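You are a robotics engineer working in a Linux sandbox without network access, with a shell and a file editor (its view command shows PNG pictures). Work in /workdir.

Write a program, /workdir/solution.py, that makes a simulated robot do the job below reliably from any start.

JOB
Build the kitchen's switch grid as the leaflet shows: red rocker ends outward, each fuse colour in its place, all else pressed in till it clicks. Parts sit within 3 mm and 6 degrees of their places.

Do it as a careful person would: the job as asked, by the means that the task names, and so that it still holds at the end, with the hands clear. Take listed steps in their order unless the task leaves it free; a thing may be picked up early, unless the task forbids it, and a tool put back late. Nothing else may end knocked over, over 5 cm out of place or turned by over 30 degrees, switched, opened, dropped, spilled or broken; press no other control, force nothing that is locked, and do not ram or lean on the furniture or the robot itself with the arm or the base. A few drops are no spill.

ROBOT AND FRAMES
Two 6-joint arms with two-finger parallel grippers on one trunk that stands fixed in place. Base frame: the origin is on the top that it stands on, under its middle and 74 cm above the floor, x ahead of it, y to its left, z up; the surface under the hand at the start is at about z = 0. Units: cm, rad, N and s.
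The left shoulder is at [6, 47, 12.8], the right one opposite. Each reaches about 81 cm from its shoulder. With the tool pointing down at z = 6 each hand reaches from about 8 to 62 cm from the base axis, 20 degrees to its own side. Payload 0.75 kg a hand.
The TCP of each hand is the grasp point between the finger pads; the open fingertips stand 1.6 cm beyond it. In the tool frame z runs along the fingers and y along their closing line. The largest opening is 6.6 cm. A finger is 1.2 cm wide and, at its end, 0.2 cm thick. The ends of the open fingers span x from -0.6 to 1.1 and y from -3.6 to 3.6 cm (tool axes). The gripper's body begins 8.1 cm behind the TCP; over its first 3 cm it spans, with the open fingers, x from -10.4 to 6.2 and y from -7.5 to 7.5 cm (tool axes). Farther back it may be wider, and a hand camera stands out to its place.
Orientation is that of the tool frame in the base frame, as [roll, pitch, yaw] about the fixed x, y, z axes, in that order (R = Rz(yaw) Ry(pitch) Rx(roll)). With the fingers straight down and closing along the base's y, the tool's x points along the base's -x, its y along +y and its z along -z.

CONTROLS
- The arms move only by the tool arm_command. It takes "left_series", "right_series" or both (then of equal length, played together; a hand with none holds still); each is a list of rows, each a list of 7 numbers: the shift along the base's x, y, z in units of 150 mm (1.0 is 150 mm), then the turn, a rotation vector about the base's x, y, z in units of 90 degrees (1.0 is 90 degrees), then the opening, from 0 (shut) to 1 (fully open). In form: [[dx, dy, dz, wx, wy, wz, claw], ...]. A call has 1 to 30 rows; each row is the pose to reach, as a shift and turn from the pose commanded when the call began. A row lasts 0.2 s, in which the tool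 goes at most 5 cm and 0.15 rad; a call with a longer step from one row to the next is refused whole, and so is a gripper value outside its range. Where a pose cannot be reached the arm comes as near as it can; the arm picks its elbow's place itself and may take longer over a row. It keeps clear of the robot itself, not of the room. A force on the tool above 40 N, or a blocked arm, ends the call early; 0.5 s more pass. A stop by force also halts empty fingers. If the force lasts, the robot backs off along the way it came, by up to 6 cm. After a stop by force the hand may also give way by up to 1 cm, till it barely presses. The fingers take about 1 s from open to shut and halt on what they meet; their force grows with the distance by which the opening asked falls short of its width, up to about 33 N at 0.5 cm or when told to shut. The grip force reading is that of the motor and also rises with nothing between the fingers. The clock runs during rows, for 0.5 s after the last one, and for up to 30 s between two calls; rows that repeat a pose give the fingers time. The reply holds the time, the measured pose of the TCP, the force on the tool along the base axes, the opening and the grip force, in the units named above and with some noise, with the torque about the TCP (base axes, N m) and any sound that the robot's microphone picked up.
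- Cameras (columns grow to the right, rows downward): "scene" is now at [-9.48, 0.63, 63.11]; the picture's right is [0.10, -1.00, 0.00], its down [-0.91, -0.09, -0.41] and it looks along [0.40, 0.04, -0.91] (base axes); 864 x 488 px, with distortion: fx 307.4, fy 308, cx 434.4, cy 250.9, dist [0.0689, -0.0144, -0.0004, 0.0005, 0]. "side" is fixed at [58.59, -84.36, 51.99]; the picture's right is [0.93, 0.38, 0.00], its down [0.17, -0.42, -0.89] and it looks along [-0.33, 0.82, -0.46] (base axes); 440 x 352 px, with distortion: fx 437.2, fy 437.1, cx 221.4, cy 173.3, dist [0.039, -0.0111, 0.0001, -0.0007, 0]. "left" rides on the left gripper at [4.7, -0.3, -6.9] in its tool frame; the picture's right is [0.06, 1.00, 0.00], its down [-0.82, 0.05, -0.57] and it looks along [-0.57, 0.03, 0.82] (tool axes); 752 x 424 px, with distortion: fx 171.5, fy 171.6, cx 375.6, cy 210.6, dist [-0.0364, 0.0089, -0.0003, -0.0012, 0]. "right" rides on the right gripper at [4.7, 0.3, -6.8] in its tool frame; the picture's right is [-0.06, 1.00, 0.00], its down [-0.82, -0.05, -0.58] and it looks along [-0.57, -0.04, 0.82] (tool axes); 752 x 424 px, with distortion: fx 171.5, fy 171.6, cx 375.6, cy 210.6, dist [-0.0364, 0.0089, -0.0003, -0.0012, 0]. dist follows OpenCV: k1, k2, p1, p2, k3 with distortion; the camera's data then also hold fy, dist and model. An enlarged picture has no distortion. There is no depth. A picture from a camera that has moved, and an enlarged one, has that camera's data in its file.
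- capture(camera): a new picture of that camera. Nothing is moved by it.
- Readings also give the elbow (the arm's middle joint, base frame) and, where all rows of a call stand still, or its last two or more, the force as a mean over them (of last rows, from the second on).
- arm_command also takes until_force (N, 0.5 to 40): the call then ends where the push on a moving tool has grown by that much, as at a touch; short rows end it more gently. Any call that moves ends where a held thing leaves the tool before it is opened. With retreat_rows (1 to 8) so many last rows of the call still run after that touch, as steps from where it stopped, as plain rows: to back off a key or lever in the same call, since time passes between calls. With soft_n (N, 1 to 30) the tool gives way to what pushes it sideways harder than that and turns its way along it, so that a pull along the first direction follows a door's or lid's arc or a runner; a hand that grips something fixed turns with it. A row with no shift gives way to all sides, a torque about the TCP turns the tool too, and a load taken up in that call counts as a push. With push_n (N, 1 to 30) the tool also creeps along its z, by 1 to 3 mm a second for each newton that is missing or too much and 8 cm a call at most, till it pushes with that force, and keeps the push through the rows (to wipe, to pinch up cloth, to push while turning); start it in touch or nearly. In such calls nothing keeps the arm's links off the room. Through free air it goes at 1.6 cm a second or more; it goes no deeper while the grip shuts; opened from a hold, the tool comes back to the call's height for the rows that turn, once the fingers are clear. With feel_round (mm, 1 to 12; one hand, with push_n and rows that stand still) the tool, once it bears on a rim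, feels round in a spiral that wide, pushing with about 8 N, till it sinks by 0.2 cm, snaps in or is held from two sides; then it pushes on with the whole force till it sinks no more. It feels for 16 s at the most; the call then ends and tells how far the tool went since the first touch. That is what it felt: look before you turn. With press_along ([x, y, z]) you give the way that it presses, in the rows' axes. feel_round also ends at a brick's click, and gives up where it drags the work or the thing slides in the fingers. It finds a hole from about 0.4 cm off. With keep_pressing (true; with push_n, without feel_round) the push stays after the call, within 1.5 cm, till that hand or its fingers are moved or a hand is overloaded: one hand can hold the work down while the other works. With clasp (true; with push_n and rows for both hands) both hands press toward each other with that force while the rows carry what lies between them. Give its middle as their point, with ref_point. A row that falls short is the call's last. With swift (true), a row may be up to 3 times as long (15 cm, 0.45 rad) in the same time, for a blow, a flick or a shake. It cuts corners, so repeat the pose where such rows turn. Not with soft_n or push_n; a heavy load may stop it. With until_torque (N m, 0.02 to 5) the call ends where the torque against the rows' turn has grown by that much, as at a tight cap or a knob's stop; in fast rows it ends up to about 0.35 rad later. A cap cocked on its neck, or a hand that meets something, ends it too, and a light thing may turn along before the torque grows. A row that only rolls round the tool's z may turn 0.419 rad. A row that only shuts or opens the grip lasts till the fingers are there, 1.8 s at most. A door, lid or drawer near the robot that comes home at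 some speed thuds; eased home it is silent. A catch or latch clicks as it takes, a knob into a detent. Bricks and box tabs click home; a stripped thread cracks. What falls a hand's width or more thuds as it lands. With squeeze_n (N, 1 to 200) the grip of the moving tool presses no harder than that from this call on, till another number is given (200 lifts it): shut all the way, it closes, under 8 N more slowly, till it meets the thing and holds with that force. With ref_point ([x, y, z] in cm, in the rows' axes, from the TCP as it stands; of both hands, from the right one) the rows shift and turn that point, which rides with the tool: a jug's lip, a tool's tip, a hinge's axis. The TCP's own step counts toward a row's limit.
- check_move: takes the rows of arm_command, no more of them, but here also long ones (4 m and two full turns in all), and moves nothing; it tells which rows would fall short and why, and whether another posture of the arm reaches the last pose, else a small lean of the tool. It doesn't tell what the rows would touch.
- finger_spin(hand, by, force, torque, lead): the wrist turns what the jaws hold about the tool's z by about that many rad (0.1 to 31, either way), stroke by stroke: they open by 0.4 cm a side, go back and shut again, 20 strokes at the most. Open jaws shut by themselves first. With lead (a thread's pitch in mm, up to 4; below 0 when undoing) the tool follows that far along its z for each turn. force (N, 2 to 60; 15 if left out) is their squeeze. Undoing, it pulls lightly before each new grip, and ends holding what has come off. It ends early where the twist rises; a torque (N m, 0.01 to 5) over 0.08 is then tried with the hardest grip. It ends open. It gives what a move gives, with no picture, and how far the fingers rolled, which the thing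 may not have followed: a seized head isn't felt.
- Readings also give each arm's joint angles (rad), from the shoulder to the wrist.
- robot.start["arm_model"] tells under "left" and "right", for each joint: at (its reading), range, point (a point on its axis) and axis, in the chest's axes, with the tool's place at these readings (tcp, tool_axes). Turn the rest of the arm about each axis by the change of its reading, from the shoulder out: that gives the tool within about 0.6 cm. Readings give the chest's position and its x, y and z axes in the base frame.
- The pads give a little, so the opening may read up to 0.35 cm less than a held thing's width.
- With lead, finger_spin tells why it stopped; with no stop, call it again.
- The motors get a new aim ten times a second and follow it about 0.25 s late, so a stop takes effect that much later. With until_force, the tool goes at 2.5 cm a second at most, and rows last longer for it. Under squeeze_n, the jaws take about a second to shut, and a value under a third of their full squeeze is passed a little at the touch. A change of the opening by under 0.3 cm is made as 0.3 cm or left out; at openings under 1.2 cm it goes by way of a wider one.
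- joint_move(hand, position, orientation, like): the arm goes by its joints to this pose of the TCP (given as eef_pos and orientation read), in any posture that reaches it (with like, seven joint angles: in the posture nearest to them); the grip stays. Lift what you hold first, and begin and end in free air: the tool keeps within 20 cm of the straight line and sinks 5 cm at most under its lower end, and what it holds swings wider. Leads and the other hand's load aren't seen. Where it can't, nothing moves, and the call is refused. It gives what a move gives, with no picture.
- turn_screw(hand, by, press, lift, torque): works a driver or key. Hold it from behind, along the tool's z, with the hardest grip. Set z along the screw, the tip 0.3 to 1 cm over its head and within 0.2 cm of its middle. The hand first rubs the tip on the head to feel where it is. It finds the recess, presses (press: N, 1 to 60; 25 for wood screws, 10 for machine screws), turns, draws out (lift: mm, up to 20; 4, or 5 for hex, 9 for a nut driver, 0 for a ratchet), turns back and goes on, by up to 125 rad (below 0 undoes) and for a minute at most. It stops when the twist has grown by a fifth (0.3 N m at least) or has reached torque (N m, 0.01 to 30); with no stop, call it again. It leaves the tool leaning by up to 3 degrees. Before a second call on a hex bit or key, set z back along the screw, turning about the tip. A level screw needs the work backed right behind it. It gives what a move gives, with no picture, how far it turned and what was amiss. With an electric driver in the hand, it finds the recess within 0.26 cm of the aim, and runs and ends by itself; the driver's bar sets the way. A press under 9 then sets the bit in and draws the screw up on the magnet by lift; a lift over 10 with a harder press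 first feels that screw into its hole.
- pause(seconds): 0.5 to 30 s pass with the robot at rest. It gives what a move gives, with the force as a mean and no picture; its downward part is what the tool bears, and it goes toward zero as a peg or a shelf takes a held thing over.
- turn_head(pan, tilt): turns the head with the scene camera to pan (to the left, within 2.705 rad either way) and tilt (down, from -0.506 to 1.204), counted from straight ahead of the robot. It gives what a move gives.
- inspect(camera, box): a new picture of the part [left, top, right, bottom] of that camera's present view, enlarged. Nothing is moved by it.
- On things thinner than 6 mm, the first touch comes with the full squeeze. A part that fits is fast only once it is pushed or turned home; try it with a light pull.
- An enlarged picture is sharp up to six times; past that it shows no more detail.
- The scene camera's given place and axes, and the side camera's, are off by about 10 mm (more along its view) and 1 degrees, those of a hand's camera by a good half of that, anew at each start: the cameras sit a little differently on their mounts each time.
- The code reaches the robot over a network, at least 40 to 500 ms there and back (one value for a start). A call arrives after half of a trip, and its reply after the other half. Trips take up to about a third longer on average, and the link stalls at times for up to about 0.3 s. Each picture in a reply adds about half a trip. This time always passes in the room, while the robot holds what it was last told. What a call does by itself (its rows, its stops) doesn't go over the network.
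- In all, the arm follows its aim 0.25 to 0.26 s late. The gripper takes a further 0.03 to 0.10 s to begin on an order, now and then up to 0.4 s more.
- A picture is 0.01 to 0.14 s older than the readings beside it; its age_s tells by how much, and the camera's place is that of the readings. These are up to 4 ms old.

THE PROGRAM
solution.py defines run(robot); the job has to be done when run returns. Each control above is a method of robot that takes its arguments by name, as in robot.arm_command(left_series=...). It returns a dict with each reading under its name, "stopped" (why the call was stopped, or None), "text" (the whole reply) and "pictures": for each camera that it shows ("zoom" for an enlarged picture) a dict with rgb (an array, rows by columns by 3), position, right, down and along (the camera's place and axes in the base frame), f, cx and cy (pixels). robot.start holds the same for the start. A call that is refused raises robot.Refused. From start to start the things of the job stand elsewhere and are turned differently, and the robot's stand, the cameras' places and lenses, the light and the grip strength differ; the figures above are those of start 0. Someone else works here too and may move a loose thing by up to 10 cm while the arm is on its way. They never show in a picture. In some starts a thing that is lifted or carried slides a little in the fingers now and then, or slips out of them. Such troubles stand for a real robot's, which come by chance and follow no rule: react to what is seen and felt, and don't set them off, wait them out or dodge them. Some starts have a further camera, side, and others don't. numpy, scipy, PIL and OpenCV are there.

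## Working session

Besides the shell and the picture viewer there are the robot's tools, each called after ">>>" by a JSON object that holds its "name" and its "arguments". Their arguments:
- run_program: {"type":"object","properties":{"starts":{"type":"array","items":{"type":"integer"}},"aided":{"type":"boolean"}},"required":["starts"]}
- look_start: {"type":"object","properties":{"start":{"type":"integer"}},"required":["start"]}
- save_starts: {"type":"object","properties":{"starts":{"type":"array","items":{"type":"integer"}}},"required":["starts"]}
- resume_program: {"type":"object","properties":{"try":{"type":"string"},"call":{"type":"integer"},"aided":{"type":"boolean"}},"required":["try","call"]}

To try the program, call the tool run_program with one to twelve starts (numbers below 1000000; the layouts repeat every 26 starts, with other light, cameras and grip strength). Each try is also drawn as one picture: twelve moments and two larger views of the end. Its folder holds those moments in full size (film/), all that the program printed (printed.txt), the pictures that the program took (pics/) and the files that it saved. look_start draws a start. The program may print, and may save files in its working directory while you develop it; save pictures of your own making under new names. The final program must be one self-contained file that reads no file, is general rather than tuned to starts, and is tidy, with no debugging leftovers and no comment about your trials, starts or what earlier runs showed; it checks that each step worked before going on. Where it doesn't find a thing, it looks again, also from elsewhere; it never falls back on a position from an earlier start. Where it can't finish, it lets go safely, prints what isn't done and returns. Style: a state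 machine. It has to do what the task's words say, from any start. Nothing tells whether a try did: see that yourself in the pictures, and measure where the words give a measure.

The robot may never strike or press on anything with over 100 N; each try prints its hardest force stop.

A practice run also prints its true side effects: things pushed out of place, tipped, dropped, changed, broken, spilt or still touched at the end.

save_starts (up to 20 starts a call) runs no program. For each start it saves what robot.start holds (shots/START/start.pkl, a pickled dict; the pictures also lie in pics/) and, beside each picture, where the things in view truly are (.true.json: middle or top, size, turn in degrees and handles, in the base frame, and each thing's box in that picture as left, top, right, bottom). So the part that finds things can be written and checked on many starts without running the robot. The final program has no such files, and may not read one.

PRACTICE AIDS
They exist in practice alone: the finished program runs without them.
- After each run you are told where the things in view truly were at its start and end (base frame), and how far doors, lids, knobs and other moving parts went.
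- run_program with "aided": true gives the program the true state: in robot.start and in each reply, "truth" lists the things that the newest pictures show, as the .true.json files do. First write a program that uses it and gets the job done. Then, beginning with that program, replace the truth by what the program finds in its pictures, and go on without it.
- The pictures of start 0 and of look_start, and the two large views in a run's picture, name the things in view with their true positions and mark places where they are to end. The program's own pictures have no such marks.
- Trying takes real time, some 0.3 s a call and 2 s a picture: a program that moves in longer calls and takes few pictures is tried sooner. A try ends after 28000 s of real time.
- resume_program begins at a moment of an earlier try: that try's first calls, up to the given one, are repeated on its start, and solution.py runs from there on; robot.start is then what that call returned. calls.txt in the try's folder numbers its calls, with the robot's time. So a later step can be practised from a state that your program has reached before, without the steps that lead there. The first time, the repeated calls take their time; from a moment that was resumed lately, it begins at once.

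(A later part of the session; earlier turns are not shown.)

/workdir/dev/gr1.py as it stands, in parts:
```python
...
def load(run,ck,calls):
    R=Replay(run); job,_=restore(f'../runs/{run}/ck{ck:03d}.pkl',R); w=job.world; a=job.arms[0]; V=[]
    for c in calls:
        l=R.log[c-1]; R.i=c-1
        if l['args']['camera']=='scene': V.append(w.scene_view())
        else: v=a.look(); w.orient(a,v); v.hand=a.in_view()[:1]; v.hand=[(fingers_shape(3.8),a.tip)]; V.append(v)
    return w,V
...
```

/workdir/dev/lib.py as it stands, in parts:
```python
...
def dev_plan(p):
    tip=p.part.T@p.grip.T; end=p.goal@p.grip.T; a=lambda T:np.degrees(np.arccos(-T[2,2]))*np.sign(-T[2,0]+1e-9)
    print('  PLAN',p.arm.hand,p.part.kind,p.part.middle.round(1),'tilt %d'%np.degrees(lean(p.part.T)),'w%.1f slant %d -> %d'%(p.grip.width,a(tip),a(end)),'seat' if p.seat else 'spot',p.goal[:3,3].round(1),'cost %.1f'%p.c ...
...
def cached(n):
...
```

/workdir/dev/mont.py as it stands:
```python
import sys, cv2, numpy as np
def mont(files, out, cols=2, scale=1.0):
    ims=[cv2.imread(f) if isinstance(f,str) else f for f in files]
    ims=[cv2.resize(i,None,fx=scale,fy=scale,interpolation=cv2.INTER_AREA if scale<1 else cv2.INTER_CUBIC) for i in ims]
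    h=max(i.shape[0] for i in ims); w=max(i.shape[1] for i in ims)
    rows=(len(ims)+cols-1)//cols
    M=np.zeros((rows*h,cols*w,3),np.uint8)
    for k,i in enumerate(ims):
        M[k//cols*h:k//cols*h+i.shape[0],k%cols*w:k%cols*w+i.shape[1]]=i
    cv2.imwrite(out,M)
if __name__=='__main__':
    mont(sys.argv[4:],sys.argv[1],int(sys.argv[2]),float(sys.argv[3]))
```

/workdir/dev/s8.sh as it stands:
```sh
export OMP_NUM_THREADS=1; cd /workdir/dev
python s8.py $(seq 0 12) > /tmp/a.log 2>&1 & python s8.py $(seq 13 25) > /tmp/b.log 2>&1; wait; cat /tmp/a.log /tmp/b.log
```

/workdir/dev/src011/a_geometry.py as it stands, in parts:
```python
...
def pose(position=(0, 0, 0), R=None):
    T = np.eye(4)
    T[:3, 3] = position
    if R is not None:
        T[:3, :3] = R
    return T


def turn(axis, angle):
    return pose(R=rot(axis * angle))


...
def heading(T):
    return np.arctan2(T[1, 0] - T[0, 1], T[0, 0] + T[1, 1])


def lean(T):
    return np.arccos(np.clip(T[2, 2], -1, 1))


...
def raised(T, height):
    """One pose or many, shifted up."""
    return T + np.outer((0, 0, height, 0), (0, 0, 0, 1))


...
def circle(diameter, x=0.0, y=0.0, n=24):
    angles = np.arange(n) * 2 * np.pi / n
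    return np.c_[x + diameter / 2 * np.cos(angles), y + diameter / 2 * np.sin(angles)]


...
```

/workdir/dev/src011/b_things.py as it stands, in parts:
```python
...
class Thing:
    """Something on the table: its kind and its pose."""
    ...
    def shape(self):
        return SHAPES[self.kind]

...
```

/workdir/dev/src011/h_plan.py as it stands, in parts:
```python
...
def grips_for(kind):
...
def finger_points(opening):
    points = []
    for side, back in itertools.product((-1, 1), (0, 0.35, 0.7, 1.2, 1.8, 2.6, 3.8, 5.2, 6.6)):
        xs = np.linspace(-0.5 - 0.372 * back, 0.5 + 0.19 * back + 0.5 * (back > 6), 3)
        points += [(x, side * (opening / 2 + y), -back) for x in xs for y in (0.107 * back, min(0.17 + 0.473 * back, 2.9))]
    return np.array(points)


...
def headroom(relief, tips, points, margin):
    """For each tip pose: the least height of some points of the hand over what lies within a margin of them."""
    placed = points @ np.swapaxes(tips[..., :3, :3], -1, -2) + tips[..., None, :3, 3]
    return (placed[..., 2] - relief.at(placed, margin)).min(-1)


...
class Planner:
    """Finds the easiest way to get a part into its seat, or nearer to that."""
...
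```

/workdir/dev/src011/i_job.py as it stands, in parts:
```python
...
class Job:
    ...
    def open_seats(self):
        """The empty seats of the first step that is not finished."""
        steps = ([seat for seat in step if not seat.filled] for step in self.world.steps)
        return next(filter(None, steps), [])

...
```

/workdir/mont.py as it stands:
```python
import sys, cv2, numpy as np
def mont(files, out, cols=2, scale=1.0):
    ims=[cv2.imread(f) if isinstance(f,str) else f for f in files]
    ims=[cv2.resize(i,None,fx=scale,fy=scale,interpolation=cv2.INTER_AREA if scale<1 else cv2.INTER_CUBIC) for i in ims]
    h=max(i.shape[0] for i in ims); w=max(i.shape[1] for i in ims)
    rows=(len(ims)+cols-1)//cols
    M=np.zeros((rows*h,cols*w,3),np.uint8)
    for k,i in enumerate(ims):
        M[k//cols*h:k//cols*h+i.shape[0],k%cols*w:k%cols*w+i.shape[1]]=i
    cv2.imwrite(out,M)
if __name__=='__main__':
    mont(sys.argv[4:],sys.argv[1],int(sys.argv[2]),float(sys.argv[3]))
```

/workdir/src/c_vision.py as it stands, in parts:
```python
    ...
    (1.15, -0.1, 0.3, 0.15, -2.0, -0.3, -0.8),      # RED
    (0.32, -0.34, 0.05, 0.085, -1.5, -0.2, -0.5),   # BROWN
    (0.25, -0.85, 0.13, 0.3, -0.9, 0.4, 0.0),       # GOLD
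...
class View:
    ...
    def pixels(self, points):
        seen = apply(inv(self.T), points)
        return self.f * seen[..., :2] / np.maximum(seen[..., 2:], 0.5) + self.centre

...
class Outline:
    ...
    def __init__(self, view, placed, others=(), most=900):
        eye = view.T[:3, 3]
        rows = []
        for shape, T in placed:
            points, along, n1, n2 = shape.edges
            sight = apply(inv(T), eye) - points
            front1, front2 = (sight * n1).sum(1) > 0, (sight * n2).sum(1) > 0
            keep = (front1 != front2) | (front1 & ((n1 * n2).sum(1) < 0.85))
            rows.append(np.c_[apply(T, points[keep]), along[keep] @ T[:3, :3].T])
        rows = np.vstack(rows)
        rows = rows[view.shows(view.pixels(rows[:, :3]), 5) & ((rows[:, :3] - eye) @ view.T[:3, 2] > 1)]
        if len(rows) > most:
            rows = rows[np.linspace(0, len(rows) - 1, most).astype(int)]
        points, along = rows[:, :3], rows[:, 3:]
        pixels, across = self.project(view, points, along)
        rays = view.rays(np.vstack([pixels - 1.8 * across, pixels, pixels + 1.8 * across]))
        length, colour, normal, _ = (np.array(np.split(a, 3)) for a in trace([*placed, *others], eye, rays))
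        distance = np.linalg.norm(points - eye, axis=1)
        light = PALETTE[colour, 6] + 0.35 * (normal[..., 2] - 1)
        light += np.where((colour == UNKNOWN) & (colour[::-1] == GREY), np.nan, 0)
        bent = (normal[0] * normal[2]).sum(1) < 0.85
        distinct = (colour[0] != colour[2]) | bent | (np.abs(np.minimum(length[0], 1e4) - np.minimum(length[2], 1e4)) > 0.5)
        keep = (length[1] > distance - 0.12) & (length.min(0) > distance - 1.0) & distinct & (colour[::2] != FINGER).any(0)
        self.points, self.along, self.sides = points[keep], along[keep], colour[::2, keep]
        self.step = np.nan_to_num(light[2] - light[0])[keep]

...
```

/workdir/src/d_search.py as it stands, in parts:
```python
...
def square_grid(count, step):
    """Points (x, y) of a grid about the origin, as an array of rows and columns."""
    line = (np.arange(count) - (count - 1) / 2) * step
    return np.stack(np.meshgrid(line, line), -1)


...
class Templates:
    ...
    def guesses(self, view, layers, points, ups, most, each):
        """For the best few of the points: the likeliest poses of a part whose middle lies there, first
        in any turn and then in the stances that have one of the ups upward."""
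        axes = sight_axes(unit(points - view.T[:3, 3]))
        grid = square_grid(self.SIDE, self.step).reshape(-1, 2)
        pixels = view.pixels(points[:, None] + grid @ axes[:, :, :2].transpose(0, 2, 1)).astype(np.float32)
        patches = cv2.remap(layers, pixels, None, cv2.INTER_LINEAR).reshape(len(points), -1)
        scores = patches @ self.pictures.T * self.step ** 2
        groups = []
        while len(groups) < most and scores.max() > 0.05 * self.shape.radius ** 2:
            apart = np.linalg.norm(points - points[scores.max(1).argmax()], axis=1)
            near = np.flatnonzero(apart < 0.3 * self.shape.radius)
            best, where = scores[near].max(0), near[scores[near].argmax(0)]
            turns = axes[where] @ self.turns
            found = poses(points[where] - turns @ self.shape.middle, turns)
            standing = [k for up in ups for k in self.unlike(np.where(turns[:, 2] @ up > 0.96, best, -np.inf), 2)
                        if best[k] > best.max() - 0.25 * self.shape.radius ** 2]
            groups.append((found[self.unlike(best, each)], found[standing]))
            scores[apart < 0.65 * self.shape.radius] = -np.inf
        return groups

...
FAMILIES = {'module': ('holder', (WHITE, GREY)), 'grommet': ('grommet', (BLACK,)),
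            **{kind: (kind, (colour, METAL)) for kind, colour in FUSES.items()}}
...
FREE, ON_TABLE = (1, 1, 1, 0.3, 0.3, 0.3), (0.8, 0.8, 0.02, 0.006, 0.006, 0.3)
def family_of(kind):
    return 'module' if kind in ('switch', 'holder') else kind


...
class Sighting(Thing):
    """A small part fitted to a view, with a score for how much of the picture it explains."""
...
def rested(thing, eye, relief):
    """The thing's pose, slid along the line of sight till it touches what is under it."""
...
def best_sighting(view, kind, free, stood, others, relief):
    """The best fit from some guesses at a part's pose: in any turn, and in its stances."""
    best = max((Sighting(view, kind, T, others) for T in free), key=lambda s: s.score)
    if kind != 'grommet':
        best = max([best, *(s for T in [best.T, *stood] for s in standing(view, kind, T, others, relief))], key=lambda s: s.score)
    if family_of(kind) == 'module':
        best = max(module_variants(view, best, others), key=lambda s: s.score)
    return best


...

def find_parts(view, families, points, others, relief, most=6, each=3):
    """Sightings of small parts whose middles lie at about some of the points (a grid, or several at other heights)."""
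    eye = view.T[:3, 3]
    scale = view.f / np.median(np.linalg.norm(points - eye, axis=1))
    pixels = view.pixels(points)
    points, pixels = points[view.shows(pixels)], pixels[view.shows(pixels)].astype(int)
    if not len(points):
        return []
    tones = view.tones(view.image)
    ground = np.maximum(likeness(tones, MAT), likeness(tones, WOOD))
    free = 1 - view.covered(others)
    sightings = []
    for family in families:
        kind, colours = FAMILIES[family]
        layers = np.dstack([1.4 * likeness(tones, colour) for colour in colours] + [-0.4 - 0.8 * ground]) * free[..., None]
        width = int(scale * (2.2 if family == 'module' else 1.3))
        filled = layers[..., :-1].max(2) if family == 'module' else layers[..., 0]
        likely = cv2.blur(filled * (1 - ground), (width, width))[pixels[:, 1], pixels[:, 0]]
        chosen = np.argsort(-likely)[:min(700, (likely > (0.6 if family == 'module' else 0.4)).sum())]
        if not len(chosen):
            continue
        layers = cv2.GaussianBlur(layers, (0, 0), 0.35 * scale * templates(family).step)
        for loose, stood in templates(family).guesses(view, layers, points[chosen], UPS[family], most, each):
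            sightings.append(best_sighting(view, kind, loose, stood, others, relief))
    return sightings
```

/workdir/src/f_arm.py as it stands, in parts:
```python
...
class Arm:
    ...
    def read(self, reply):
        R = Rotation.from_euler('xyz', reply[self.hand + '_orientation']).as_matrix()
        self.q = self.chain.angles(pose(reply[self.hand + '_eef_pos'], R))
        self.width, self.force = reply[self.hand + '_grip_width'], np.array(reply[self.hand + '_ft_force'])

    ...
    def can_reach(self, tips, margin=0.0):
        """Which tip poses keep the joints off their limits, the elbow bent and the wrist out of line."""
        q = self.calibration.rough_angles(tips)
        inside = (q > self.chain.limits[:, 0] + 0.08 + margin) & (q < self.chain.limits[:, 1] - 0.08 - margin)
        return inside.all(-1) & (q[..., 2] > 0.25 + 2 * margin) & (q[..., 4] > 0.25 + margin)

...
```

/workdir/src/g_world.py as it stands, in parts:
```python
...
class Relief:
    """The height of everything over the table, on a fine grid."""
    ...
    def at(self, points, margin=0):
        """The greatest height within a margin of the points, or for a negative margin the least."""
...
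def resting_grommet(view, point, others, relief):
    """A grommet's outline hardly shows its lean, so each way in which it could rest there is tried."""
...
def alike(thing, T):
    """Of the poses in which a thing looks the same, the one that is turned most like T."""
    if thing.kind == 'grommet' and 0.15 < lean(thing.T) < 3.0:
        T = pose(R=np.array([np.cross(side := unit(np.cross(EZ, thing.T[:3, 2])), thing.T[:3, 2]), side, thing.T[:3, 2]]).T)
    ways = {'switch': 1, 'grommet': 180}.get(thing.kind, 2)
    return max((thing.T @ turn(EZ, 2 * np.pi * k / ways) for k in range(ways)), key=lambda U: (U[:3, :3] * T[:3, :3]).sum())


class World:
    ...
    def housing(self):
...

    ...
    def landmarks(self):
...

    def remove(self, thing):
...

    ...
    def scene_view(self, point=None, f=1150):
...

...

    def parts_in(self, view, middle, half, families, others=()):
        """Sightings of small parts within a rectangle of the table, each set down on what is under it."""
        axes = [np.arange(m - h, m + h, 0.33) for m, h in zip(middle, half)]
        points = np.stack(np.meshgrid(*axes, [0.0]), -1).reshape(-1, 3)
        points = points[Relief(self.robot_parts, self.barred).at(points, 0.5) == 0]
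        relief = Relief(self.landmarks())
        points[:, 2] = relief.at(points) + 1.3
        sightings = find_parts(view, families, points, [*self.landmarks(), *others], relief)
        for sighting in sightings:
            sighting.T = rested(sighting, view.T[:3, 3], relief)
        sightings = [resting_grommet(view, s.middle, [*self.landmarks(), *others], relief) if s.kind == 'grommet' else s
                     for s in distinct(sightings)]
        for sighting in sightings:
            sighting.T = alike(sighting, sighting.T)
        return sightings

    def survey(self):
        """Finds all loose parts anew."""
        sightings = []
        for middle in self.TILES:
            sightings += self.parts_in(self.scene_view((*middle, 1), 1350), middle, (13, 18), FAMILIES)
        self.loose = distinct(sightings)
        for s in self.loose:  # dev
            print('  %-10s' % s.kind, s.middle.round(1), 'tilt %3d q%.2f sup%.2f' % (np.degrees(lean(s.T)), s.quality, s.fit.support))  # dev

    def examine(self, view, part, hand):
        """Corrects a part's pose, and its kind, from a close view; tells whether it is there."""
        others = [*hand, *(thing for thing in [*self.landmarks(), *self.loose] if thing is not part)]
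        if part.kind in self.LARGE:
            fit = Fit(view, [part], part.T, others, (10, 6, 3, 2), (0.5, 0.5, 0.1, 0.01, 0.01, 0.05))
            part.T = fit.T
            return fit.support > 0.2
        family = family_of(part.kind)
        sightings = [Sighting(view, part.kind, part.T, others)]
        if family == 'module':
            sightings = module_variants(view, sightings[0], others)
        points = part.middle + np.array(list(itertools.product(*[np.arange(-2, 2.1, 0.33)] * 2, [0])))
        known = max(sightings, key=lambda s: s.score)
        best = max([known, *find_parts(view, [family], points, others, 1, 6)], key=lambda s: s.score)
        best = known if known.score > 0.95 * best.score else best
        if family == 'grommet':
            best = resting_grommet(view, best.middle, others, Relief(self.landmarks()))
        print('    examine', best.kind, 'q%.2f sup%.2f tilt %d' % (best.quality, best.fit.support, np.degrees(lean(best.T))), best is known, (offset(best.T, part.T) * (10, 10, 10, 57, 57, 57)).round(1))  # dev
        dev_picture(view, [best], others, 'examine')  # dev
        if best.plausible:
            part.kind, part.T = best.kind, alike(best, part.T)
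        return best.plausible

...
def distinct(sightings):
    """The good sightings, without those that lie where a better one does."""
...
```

```bash
cd /workdir && python - <<'E'
p='src/c_vision.py'; s=open(p).read()
s=s.replace("(0.32, -0.34, 0.05, 0.085, -1.5, -0.2, -0.5),   # BROWN","(0.305, -0.31, 0.055, 0.115, -1.5, -0.2, -0.5), # BROWN")
open(p,'w').write(s)
p='src/d_search.py'; s=open(p).read()
s=s.replace("""        likely = cv2.blur(filled * (1 - ground), (width, width))[pixels[:, 1], pixels[:, 0]]
        chosen = np.argsort(-likely)[:min(700, (likely > (0.6 if family == 'module' else 0.4)).sum())]
""","""        likely = cv2.blur(filled * (1 - ground), (width, width)) - 1.2 * cv2.blur(filled * (1 - ground), (5 * width, 5 * width))
        likely = likely[pixels[:, 1], pixels[:, 0]]
        chosen = np.argsort(-likely)[:min(700, (likely > (0.45 if family == 'module' else 0.3)).sum())]
""").replace("most=6, each=3):","most=6, each=5):")
s=s.replace("""            sightings.append(best_sighting(view, kind, loose, stood, others, relief))
""","""            sightings.append(best_sighting(view, kind, loose, stood, others, relief))
""")
s=s.replace("""    if kind != 'grommet':
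        best = max(""","""    if kind != 'grommet' and best.quality > 0.25:
        best = max(""").replace("""    if family_of(kind) == 'module':
        best = max(module""","""    if family_of(kind) == 'module' and best.quality > 0.5:
        best = max(module""").replace("scores[apart < 0.65 * self.shape.radius]","scores[apart < 0.8 * self.shape.radius]")
open(p,'w').write(s)
E
time bash dev/s8.sh
```

```text
0 MISS  brown fuse [ 23.4 -15.1   0.9] tilt 86
4 FALSE black fuse q1.10 sup0.43 spill0.08 tilt  55 [ 20.4 -48.2   1.6]
6 FALSE black fuse q1.06 sup0.37 spill0.15 tilt  61 [ 27.8 -52.1   1.6]
7 off   holder     q0.95 sup0.38 spill0.06 tilt  58 [37.4 38.3  2.5] | switch 53 [-0.2 -0.3  0.6]
7 FALSE switch     q0.99 sup0.33 spill0.15 tilt  40 [53.2 17.8  2.3]
8 off   holder     q0.99 sup0.47 spill0.06 tilt  53 [33.  40.7  2.3] | switch 53 [-0.  -0.1  0.4]
8 FALSE black fuse q1.00 sup0.36 spill0.07 tilt  49 [ 18.8 -51.    1.7]
9 FALSE black fuse q0.80 sup0.30 spill0.05 tilt  45 [ 22.1 -49.6   1.7]
10 MISS  black fuse [39.4 -8.1  3. ] tilt 0
12 FALSE black fuse q1.00 sup0.26 spill0.08 tilt  63 [ 29.9 -52.1   1.6]
{'ok': 178, 'off': 2, 'missed': 2, 'false': 6} 13.1s
black fuse [[0.76, 0.81, 1.06, 1.32], [0.36, 0.38, 0.45, 0.6], [0.03, 0.03, 0.06, 0.08]]
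brown fuse [[0.74, 0.86, 1.06, 1.48], [0.24, 0.31, 0.49, 0.79], [0.0, 0.01, 0.07, 0.2]]
grommet [[1.02, 1.12, 1.35, 1.48], [0.4, 0.48, 0.68, 0.81], [0.05, 0.07, 0.1, 0.15]]
holder [[0.95, 1.25, 1.34, 1.54], [0.38, 0.49, 0.55, 0.73], [0.01, 0.01, 0.03, 0.08]]
red fuse [[1.22, 1.26, 1.38, 1.49], [0.36, 0.38, 0.49, 0.63], [0.04, 0.05, 0.07, 0.09]]
switch [[1.2, 1.26, 1.4, 1.58], [0.37, 0.45, 0.59, 0.78], [0.01, 0.02, 0.03, 0.05]]
13 MISS  black fuse [43.3 -3.6  3. ] tilt 0
16 off   holder     q1.36 sup0.69 spill0.05 tilt  67 [ 20.5 -21.1   2.7] | holder 67 [-0.5  0.3  1.1]
16 FALSE red fuse   q0.72 sup0.22 spill0.11 tilt  85 [47.8  0.   1. ]
18 FALSE switch     q0.86 sup0.23 spill0.16 tilt  31 [52.4 15.8  2.4]
18 off   black fuse q0.98 sup0.32 spill0.15 tilt  56 [ 20.5 -29.8   1.5] | black fuse 72 [-0.1 -0.1  0.2]
19 FALSE black fuse q0.76 sup0.36 spill0.03 tilt  52 [ 22.4 -50.1   1.7]
19 FALSE black fuse q0.64 sup0.40 spill0.15 tilt  11 [53.4 18.2  1.9]
20 FALSE holder     q0.96 sup0.24 spill0.21 tilt   0 [48.7 24.3  1.8]
20 off   grommet    q1.08 sup0.40 spill0.12 tilt 124 [17.8 16.9  1.4] | grommet 90 [-0.1  0.   0.1]
21 MISS  brown fuse [ 38.6 -14.3   0.9] tilt 86
22 FALSE black fuse q0.81 sup0.23 spill0.06 tilt 114 [ 18.9 -49.    1.8]
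22 MISS  black fuse [ 31.  -12.4   3. ] tilt 0
25 off   grommet    q1.08 sup0.45 spill0.07 tilt 101 [45.1  8.2  1.4] | grommet 62 [-0.2  0.   0.2]
25 off   brown fuse q0.76 sup0.39 spill0.09 tilt   0 [ 22.2 -43.8   1.8] | brown fuse 0 [ 0.6 -0.8 -1.2]
{'ok': 174, 'off': 5, 'missed': 3, 'false': 6} 14.0s
black fuse [[0.78, 0.93, 1.11, 1.3], [0.32, 0.36, 0.42, 0.53], [0.03, 0.04, 0.06, 0.15]]
brown fuse [[0.69, 0.8, 1.11, 1.3], [0.25, 0.33, 0.48, 0.68], [0.0, 0.0, 0.07, 0.16]]
grommet [[0.9, 1.08, 1.35, 1.44], [0.29, 0.42, 0.67, 0.76], [0.06, 0.07, 0.1, 0.17]]
holder [[1.17, 1.27, 1.39, 1.58], [0.46, 0.49, 0.63, 0.83], [0.01, 0.02, 0.03, 0.16]]
red fuse [[1.25, 1.25, 1.29, 1.49], [0.38, 0.41, 0.47, 0.63], [0.04, 0.04, 0.05, 0.07]]
switch [[1.15, 1.24, 1.37, 1.54], [0.4, 0.44, 0.59, 0.76], [0.02, 0.02, 0.03, 0.05]]
real	3m9.071s
user	6m13.314s
sys	0m0.496s
```

```bash
cd /workdir && python - <<'E'
p='src/c_vision.py'; s=open(p).read()
s=s.replace("(colour == UNKNOWN) & (colour[::-1] == GREY)","(colour == UNKNOWN) & np.isin(colour[::-1], (GREY, BROWN, RED))")
open(p,'w').write(s)
p='src/d_search.py'; s=open(p).read()
s=s.replace("""    if family_of(kind) == 'module' and best.quality > 0.5:
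""","""    if kind != 'grommet' and best.quality > 0.5 and best.spread == FREE:
        about_middle = [pose(best.shape.middle) @ turn(axis, angle) @ pose(-best.shape.middle)
                        for axis, angle in ((EZ, -1), (EZ, -0.5), (EZ, 0.5), (EZ, 1), (EX, -0.3), (EX, 0.3), (EY, -0.3), (EY, 0.3))]
        best = max([best, *(Sighting(view, kind, best.T @ T, others) for T in about_middle)], key=lambda s: s.score)
    if family_of(kind) == 'module' and best.quality > 0.5:
""")
open(p,'w').write(s)
p='src/g_world.py'; s=open(p).read()
a=s.index("    def parts_in("); b=s.index("    def examine(")
s=s[:a]+'''    def parts_in(self, view, middle, half, families, others=()):
        """Sightings of small parts within a rectangle of the table, each set down on what is under it."""
        eye, others = view.T[:3, 3], [*self.landmarks(), *others]
        relief, barred = Relief(self.landmarks()), Relief(self.robot_parts, self.barred)

        def on_table(points):
            return barred.at(points + (points - eye) * points[..., 2:] / (eye[2] - points[..., 2:]), 0.5) == 0

        axes = [np.arange(m - h, m + h, 0.33) for m, h in zip(middle, half)]
        points = np.stack(np.meshgrid(*axes, [0.0]), -1).reshape(-1, 3)
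        points[:, 2] = relief.at(points) + 1.3
        sightings = [s for s in find_parts(view, families, points[on_table(points)], others, relief) if on_table(s.middle)]
        grommets = [resting_grommet(view, s.middle, others, relief) for s in distinct([s for s in sightings if s.kind == 'grommet'])]
        sightings = distinct(grommets + [s for s in sightings if s.kind != 'grommet'])
        for sighting in sightings:
            sighting.T = rested(sighting, eye, relief)
            sighting.T = alike(sighting, sighting.T)
        return sightings

    def wanted(self, family):
        return sum(family_of(seat.kind) == family and not seat.filled for step in self.steps for seat in step)

    def survey(self):
        """Finds anew the loose parts that are still wanted."""
        families, sightings = [family for family in FAMILIES if self.wanted(family)], []
        for middle in self.TILES:
            sightings += self.parts_in(self.scene_view((*middle, 1), 1350), middle, (13, 18), families)
        sightings = sorted(distinct(sightings), key=lambda s: 2 * s.cover.spill - s.quality - s.fit.support)
        self.loose = [s for family in families for s in [s for s in sightings if family_of(s.kind) == family][:self.wanted(family)]]
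        for s in self.loose:  # dev
            print('  %-10s' % s.kind, s.middle.round(1), 'tilt %3d q%.2f sup%.2f' % (np.degrees(lean(s.T)), s.quality, s.fit.support))  # dev

'''+s[b:]
open(p,'w').write(s)
E
time bash dev/s8.sh
```

```text
7 off   switch     q0.98 sup0.39 spill0.05 tilt  53 [37.5 38.3  2.4] | switch 53 [-0.2 -0.3  0.5]
{'ok': 181, 'off': 1, 'missed': 0, 'false': 0} 14.5s
black fuse [[0.76, 0.82, 1.1, 1.32], [0.36, 0.38, 0.46, 0.6], [0.03, 0.04, 0.06, 0.1]]
brown fuse [[0.86, 0.92, 1.05, 1.48], [0.3, 0.35, 0.51, 0.79], [0.0, 0.01, 0.07, 0.2]]
grommet [[1.02, 1.12, 1.35, 1.48], [0.4, 0.48, 0.68, 0.81], [0.05, 0.07, 0.1, 0.15]]
holder [[1.19, 1.26, 1.34, 1.54], [0.47, 0.49, 0.56, 0.73], [0.01, 0.01, 0.03, 0.08]]
red fuse [[1.22, 1.31, 1.38, 1.52], [0.36, 0.45, 0.49, 0.63], [0.04, 0.05, 0.07, 0.09]]
switch [[0.98, 1.26, 1.4, 1.58], [0.37, 0.45, 0.59, 0.79], [0.01, 0.02, 0.03, 0.05]]
20 off   grommet    q1.08 sup0.40 spill0.12 tilt 124 [17.8 16.9  1.4] | grommet 90 [-0.1  0.   0.1]
25 off   grommet    q1.08 sup0.45 spill0.07 tilt 101 [45.1  8.2  1.4] | grommet 62 [-0.2  0.   0.2]
25 off   brown fuse q0.76 sup0.39 spill0.09 tilt   0 [ 22.2 -43.8   1.8] | brown fuse 0 [ 0.6 -0.8 -1.2]
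{'ok': 179, 'off': 3, 'missed': 0, 'false': 0} 15.8s
black fuse [[0.78, 0.9, 1.11, 1.3], [0.33, 0.37, 0.42, 0.54], [0.03, 0.04, 0.06, 0.13]]
brown fuse [[0.68, 0.75, 1.13, 1.3], [0.26, 0.34, 0.5, 0.68], [0.0, 0.0, 0.06, 0.16]]
grommet [[0.9, 1.08, 1.35, 1.44], [0.29, 0.42, 0.67, 0.76], [0.06, 0.07, 0.1, 0.17]]
holder [[1.17, 1.27, 1.39, 1.58], [0.46, 0.49, 0.63, 0.83], [0.01, 0.02, 0.03, 0.16]]
red fuse [[1.25, 1.26, 1.29, 1.49], [0.4, 0.41, 0.47, 0.63], [0.03, 0.04, 0.05, 0.07]]
switch [[1.14, 1.24, 1.38, 1.54], [0.4, 0.44, 0.59, 0.76], [0.02, 0.02, 0.03, 0.04]]
real	3m2.202s
user	5m55.156s
sys	0m0.730s
```

```bash
cd /workdir
cd dev && cat > p3.py <<'E'
# dry run of the planner over whole layouts
from lib import *
cv2.setNumThreads(1); V='-v' in sys.argv
for n in [int(a) for a in sys.argv[1:] if a!='-v']:
    job,vs,tr=cached(n); w=job.world; w.loose,_=pickle.load(open(f'cache/loose{n:02d}.pkl','rb')); t0=time.process_time(); picks=0; notes=[]
    while job.open_seats() and picks<60:
        seats=job.open_seats()
        parts=[p for p in [*w.loose,*w.large.values()] if any(p.kind==s.kind for s in seats)]
        for daring in (0,0.5,1.0):
            plans=[Planner(w,job.arms,p,daring).best([s for s in seats if s.kind==p.kind]) for p in parts]
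            plan=min(filter(None,plans),key=lambda p:p.cost,default=None)
            if plan: break
        if not plan:
            notes.append('STUCK '+str([(p.kind,p.middle.round(1).tolist(),int(np.degrees(lean(p.T)))) for p in parts]))
            for s in seats: s.filled=True
            for p in parts: w.remove(p)
            continue
        picks+=1
        if V: dev_plan(plan)
        if daring or plan.cost>7: notes.append('%s %s tilt %d daring %.1f cost %.1f'%(plan.part.kind,plan.part.middle.round(0),np.degrees(lean(plan.part.T)),daring,plan.cost))
        w.remove(plan.part)
        if plan.seat: plan.seat.filled=True
        else: w.add(Thing(plan.part.kind,plan.goal))
    print(n,'housing',w.housing.T[:2,3].round(0),int(np.degrees(heading(w.housing.T))),'picks',picks,'%.0fs'%(time.process_time()-t0),*notes,sep=' | ',flush=True)
E
cat > p3.sh <<'E'
export OMP_NUM_THREADS=1; cd /workdir/dev
python p3.py $(seq 0 12) > /tmp/a.log 2>&1 & python p3.py $(seq 13 25) > /tmp/b.log 2>&1; wait; cat /tmp/a.log /tmp/b.log
E
time bash p3.sh
```

```text
0 | housing | [25. -2.] | 112 | picks | 60 | 45s
1 | housing | [26.  7.] | -1 | picks | 23 | 7s | grommet [41. 18.  1.] tilt 179 daring 1.0 cost 9.9
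2 | housing | [27. -0.] | 63 | picks | 24 | 10s
3 | housing | [32. -2.] | 179 | picks | 21 | 6s | black fuse [ 37. -14.   1.] tilt 85 daring 0.0 cost 7.3
4 | housing | [32.  5.] | -87 | picks | 26 | 12s
5 | housing | [27.  4.] | -92 | picks | 20 | 4s
6 | housing | [36. -1.] | 106 | picks | 20 | 6s
7 | housing | [35. -1.] | -90 | picks | 24 | 14s | STUCK [('grommet', [41.1, 10.0, 0.8], 179)]
8 | housing | [30.  3.] | -1 | picks | 21 | 7s
9 | housing | [31.  3.] | -87 | picks | 27 | 18s | holder [ 30. -10.   2.] tilt 101 daring 0.0 cost 7.1 | red fuse [25. -9.  1.] tilt 86 daring 0.0 cost 7.0 | brown fuse [47. -6.  1.] tilt 85 daring 1.0 cost 9.4
10 | housing | [26.  7.] | -81 | picks | 21 | 9s
11 | housing | [25. -1.] | -174 | picks | 20 | 8s
12 | housing | [26. -0.] | 175 | picks | 22 | 9s
13 | housing | [23. 10.] | -178 | picks | 26 | 13s | brown fuse [33. -1.  1.] tilt 85 daring 0.0 cost 7.0
14 | housing | [39.  7.] | -89 | picks | 21 | 7s
15 | housing | [28. 10.] | -133 | picks | 21 | 7s | switch [18. 44.  2.] tilt 102 daring 0.0 cost 8.4
16 | housing | [35.  7.] | -89 | picks | 25 | 18s | brown fuse [34. -4.  1.] tilt 86 daring 0.0 cost 7.1 | red fuse [48. -2.  1.] tilt 85 daring 0.5 cost 9.0 | STUCK [('black fuse', [46.0, -6.5, 0.9], 86)]
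17 | housing | [26.  1.] | 174 | picks | 19 | 5s
18 | housing | [34. -1.] | -97 | picks | 28 | 18s | holder [ 38. -15.   2.] tilt 77 daring 0.0 cost 7.3 | holder [ 45. -15.   2.] tilt 84 daring 0.0 cost 7.3 | holder [ 20. -34.   2.] tilt 73 daring 0.0 cost 7.9 | black fuse [ 21. -30.   1.] tilt 78 daring 0.0 cost 7.2
19 | housing | [31.  3.] | -87 | picks | 22 | 9s | black fuse [24. -9.  1.] tilt 86 daring 0.0 cost 7.8
20 | housing | [22.  3.] | -73 | picks | 27 | 12s | grommet [18. 17.  1.] tilt 124 daring 0.0 cost 7.0 | black fuse [37. -6.  1.] tilt 86 daring 0.0 cost 7.2
21 | housing | [37. -2.] | 2 | picks | 24 | 20s | STUCK [('grommet', [48.2, 9.2, 0.8], 179)] | STUCK [('holder', [48.0, -13.9, 1.7], 112)] | STUCK [('brown fuse', [38.5, -14.3, 0.9], 86)]
22 | housing | [30.  7.] | -78 | picks | 20 | 11s | STUCK [('red fuse', [35.8, -7.5, 1.0], 85)]
23 | housing | [32.  7.] | -93 | picks | 23 | 9s | grommet [16. 23.  1.] tilt 179 daring 0.0 cost 7.9
24 | housing | [35.  8.] | -90 | picks | 28 | 19s | black fuse [26. -3.  1.] tilt 86 daring 0.0 cost 7.1 | brown fuse [33. -4.  1.] tilt 85 daring 1.0 cost 7.5
25 | housing | [29. -5.] | -178 | picks | 27 | 14s | grommet [45.  8.  1.] tilt 101 daring 0.0 cost 7.9 | switch [21.  9.  2.] tilt 86 daring 0.0 cost 7.3 | black fuse [ 22. -17.   1.] tilt 86 daring 0.0 cost 7.1 | red fuse [ 32. -17.   1.] tilt 86 daring 0.0 cost 7.4
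real	2m46.594s
user	5m20.425s
sys	0m4.779s
```

```bash
cd /workdir/dev && cat > p4.py <<'E'
from lib import *
rows=[]
for n,*c in [(7,41.1,10),(16,46,-6.5),(21,48.2,9.2),(21,48,-13.9),(21,38.5,-14.3),(22,35.8,-7.5),(9,47,-6),(16,48,-2),(24,33,-4),(1,41,18)]:
    job,vs,tr=cached(n); w=job.world; w.loose,_=pickle.load(open(f'cache/loose{n:02d}.pkl','rb'))
    p=min(w.loose,key=lambda s:np.linalg.norm(s.middle[:2]-c)); 
    w.loose=[s for s in w.loose if s is p or (p.kind=='grommet') or (s.kind in FUSES and p.kind=='holder')]
    G=grips_for(p.kind); tips=p.T@np.array([g.T for g in G]); rel=w.relief(p)
    down=tips[:,2,2]<-0.42; fing=np.array([headroom(rel,T,finger_points(g.opening),0) for T,g in zip(tips,G)])>-0.1; body=headroom(rel,tips,BODY,0.5)>0
    for a in job.arms:
        r=a.can_reach(tips)&a.can_reach(raised(tips,4))
        print(n,p.kind,c,a.hand,'down',down.sum(),'reach',(down&r).sum(),'fingers',(down&fing).sum(),'body',(down&body).sum(),'f&b',(down&body&fing).sum(),'all',(down&r&fing&body).sum(),[int((Planner(w,[a],p,d).picking[a]<np.inf).sum()) for d in (0,.5,1)])
    v=min(vs,key=lambda v:np.abs((v.pixels(p.middle)-v.size/2)/v.size).max()); im=cv2.getRectSubPix(v.rgb[:,:,::-1].copy(),(320,320),tuple(v.pixels(p.middle).tolist()))
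    h=rel.at(p.middle+np.dstack([-square_grid(320,0.1)[...,::-1],np.zeros((320,320))])); h=cv2.applyColorMap((np.clip(h,0,12)*21).astype(np.uint8),cv2.COLORMAP_JET); cv2.circle(h,(160,160),10,(255,255,255),1)
    rows.append(np.vstack([im,h]))
cv2.imwrite('/workdir/v/a.png',np.vstack([np.hstack(rows[:5]),np.hstack(rows[5:])]))
E
OMP_NUM_THREADS=1 python p4.py; OMP_NUM_THREADS=1 python p3.py 0 -v | sed -n 12,24p
```

```text
7 grommet [41.1, 10] left down 960 reach 714 fingers 122 body 528 f&b 98 all 96 [45, 90, 148]
7 grommet [41.1, 10] right down 960 reach 141 fingers 122 body 528 f&b 98 all 2 [0, 0, 0]
16 black fuse [46, -6.5] left down 112 reach 32 fingers 0 body 35 f&b 0 all 0 [0, 0, 1]
16 black fuse [46, -6.5] right down 112 reach 70 fingers 0 body 35 f&b 0 all 0 [0, 0, 1]
21 grommet [48.2, 9.2] left down 960 reach 558 fingers 268 body 290 f&b 138 all 123 [21, 79, 173]
21 grommet [48.2, 9.2] right down 960 reach 88 fingers 268 body 290 f&b 138 all 4 [0, 0, 4]
21 holder [48, -13.9] left down 134 reach 12 fingers 5 body 26 f&b 1 all 0 [0, 0, 0]
21 holder [48, -13.9] right down 134 reach 69 fingers 5 body 26 f&b 1 all 1 [0, 0, 0]
21 brown fuse [38.5, -14.3] left down 112 reach 7 fingers 6 body 59 f&b 6 all 0 [0, 0, 0]
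21 brown fuse [38.5, -14.3] right down 112 reach 90 fingers 6 body 59 f&b 6 all 6 [0, 5, 24]
22 red fuse [35.8, -7.5] left down 112 reach 48 fingers 87 body 49 f&b 48 all 5 [1, 2, 6]
22 red fuse [35.8, -7.5] right down 112 reach 76 fingers 87 body 49 f&b 48 all 44 [28, 38, 44]
9 brown fuse [47, -6] left down 152 reach 12 fingers 8 body 21 f&b 3 all 0 [0, 0, 1]
9 brown fuse [47, -6] right down 152 reach 72 fingers 8 body 21 f&b 3 all 3 [0, 1, 5]
16 red fuse [48, -2] left down 152 reach 55 fingers 32 body 19 f&b 7 all 0 [0, 0, 0]
16 red fuse [48, -2] right down 152 reach 52 fingers 32 body 19 f&b 7 all 5 [0, 2, 5]
24 brown fuse [33, -4] left down 152 reach 92 fingers 4 body 92 f&b 1 all 0 [0, 0, 0]
24 brown fuse [33, -4] right down 152 reach 102 fingers 4 body 92 f&b 1 all 1 [0, 0, 16]
1 grommet [41, 18] left down 960 reach 818 fingers 581 body 365 f&b 307 all 283 [92, 212, 334]
1 grommet [41, 18] right down 960 reach 34 fingers 581 body 365 f&b 307 all 0 [0, 0, 0]
  PLAN left switch [31.  32.   3.2] tilt 0 w4.6 slant 0 -> 0 spot [31.  32.   3.6] cost 3.0
  PLAN left switch [31.  32.   3.2] tilt 0 w4.6 slant 0 -> 0 spot [31.  32.   3.6] cost 3.0
  PLAN left switch [31.  32.   3.2] tilt 0 w4.6 slant 0 -> 0 spot [31.  32.   3.6] cost 3.0
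  PLAN left switch [31.  32.   3.2] tilt 0 w4.6 slant 0 -> 0 spot [31.  32.   3.6] cost 3.0
  PLAN left switch [31.  32.   3.2] tilt 0 w4.6 slant 0 -> 0 spot [31.  32.   3.6] cost 3.0
  PLAN left switch [31.  32.   3.2] tilt 0 w4.6 slant 0 -> 0 spot [31.  32.   3.6] cost 3.0
  PLAN left switch [31.  32.   3.2] tilt 0 w4.6 slant 0 -> 0 spot [31.  32.   3.6] cost 3.0
  PLAN left switch [31.  32.   3.2] tilt 0 w4.6 slant 0 -> 0 spot [31.  32.   3.6] cost 3.0
  PLAN left switch [31.  32.   3.2] tilt 0 w4.6 slant 0 -> 0 spot [31.  32.   3.6] cost 3.0
  PLAN left switch [31.  32.   3.2] tilt 0 w4.6 slant 0 -> 0 spot [31.  32.   3.6] cost 3.0
  PLAN left switch [31.  32.   3.2] tilt 0 w4.6 slant 0 -> 0 spot [31.  32.   3.6] cost 3.0
  PLAN left switch [31.  32.   3.2] tilt 0 w4.6 slant 0 -> 0 spot [31.  32.   3.6] cost 3.0
  PLAN left switch [31.  32.   3.2] tilt 0 w4.6 slant 0 -> 0 spot [31.  32.   3.6] cost 3.0
```

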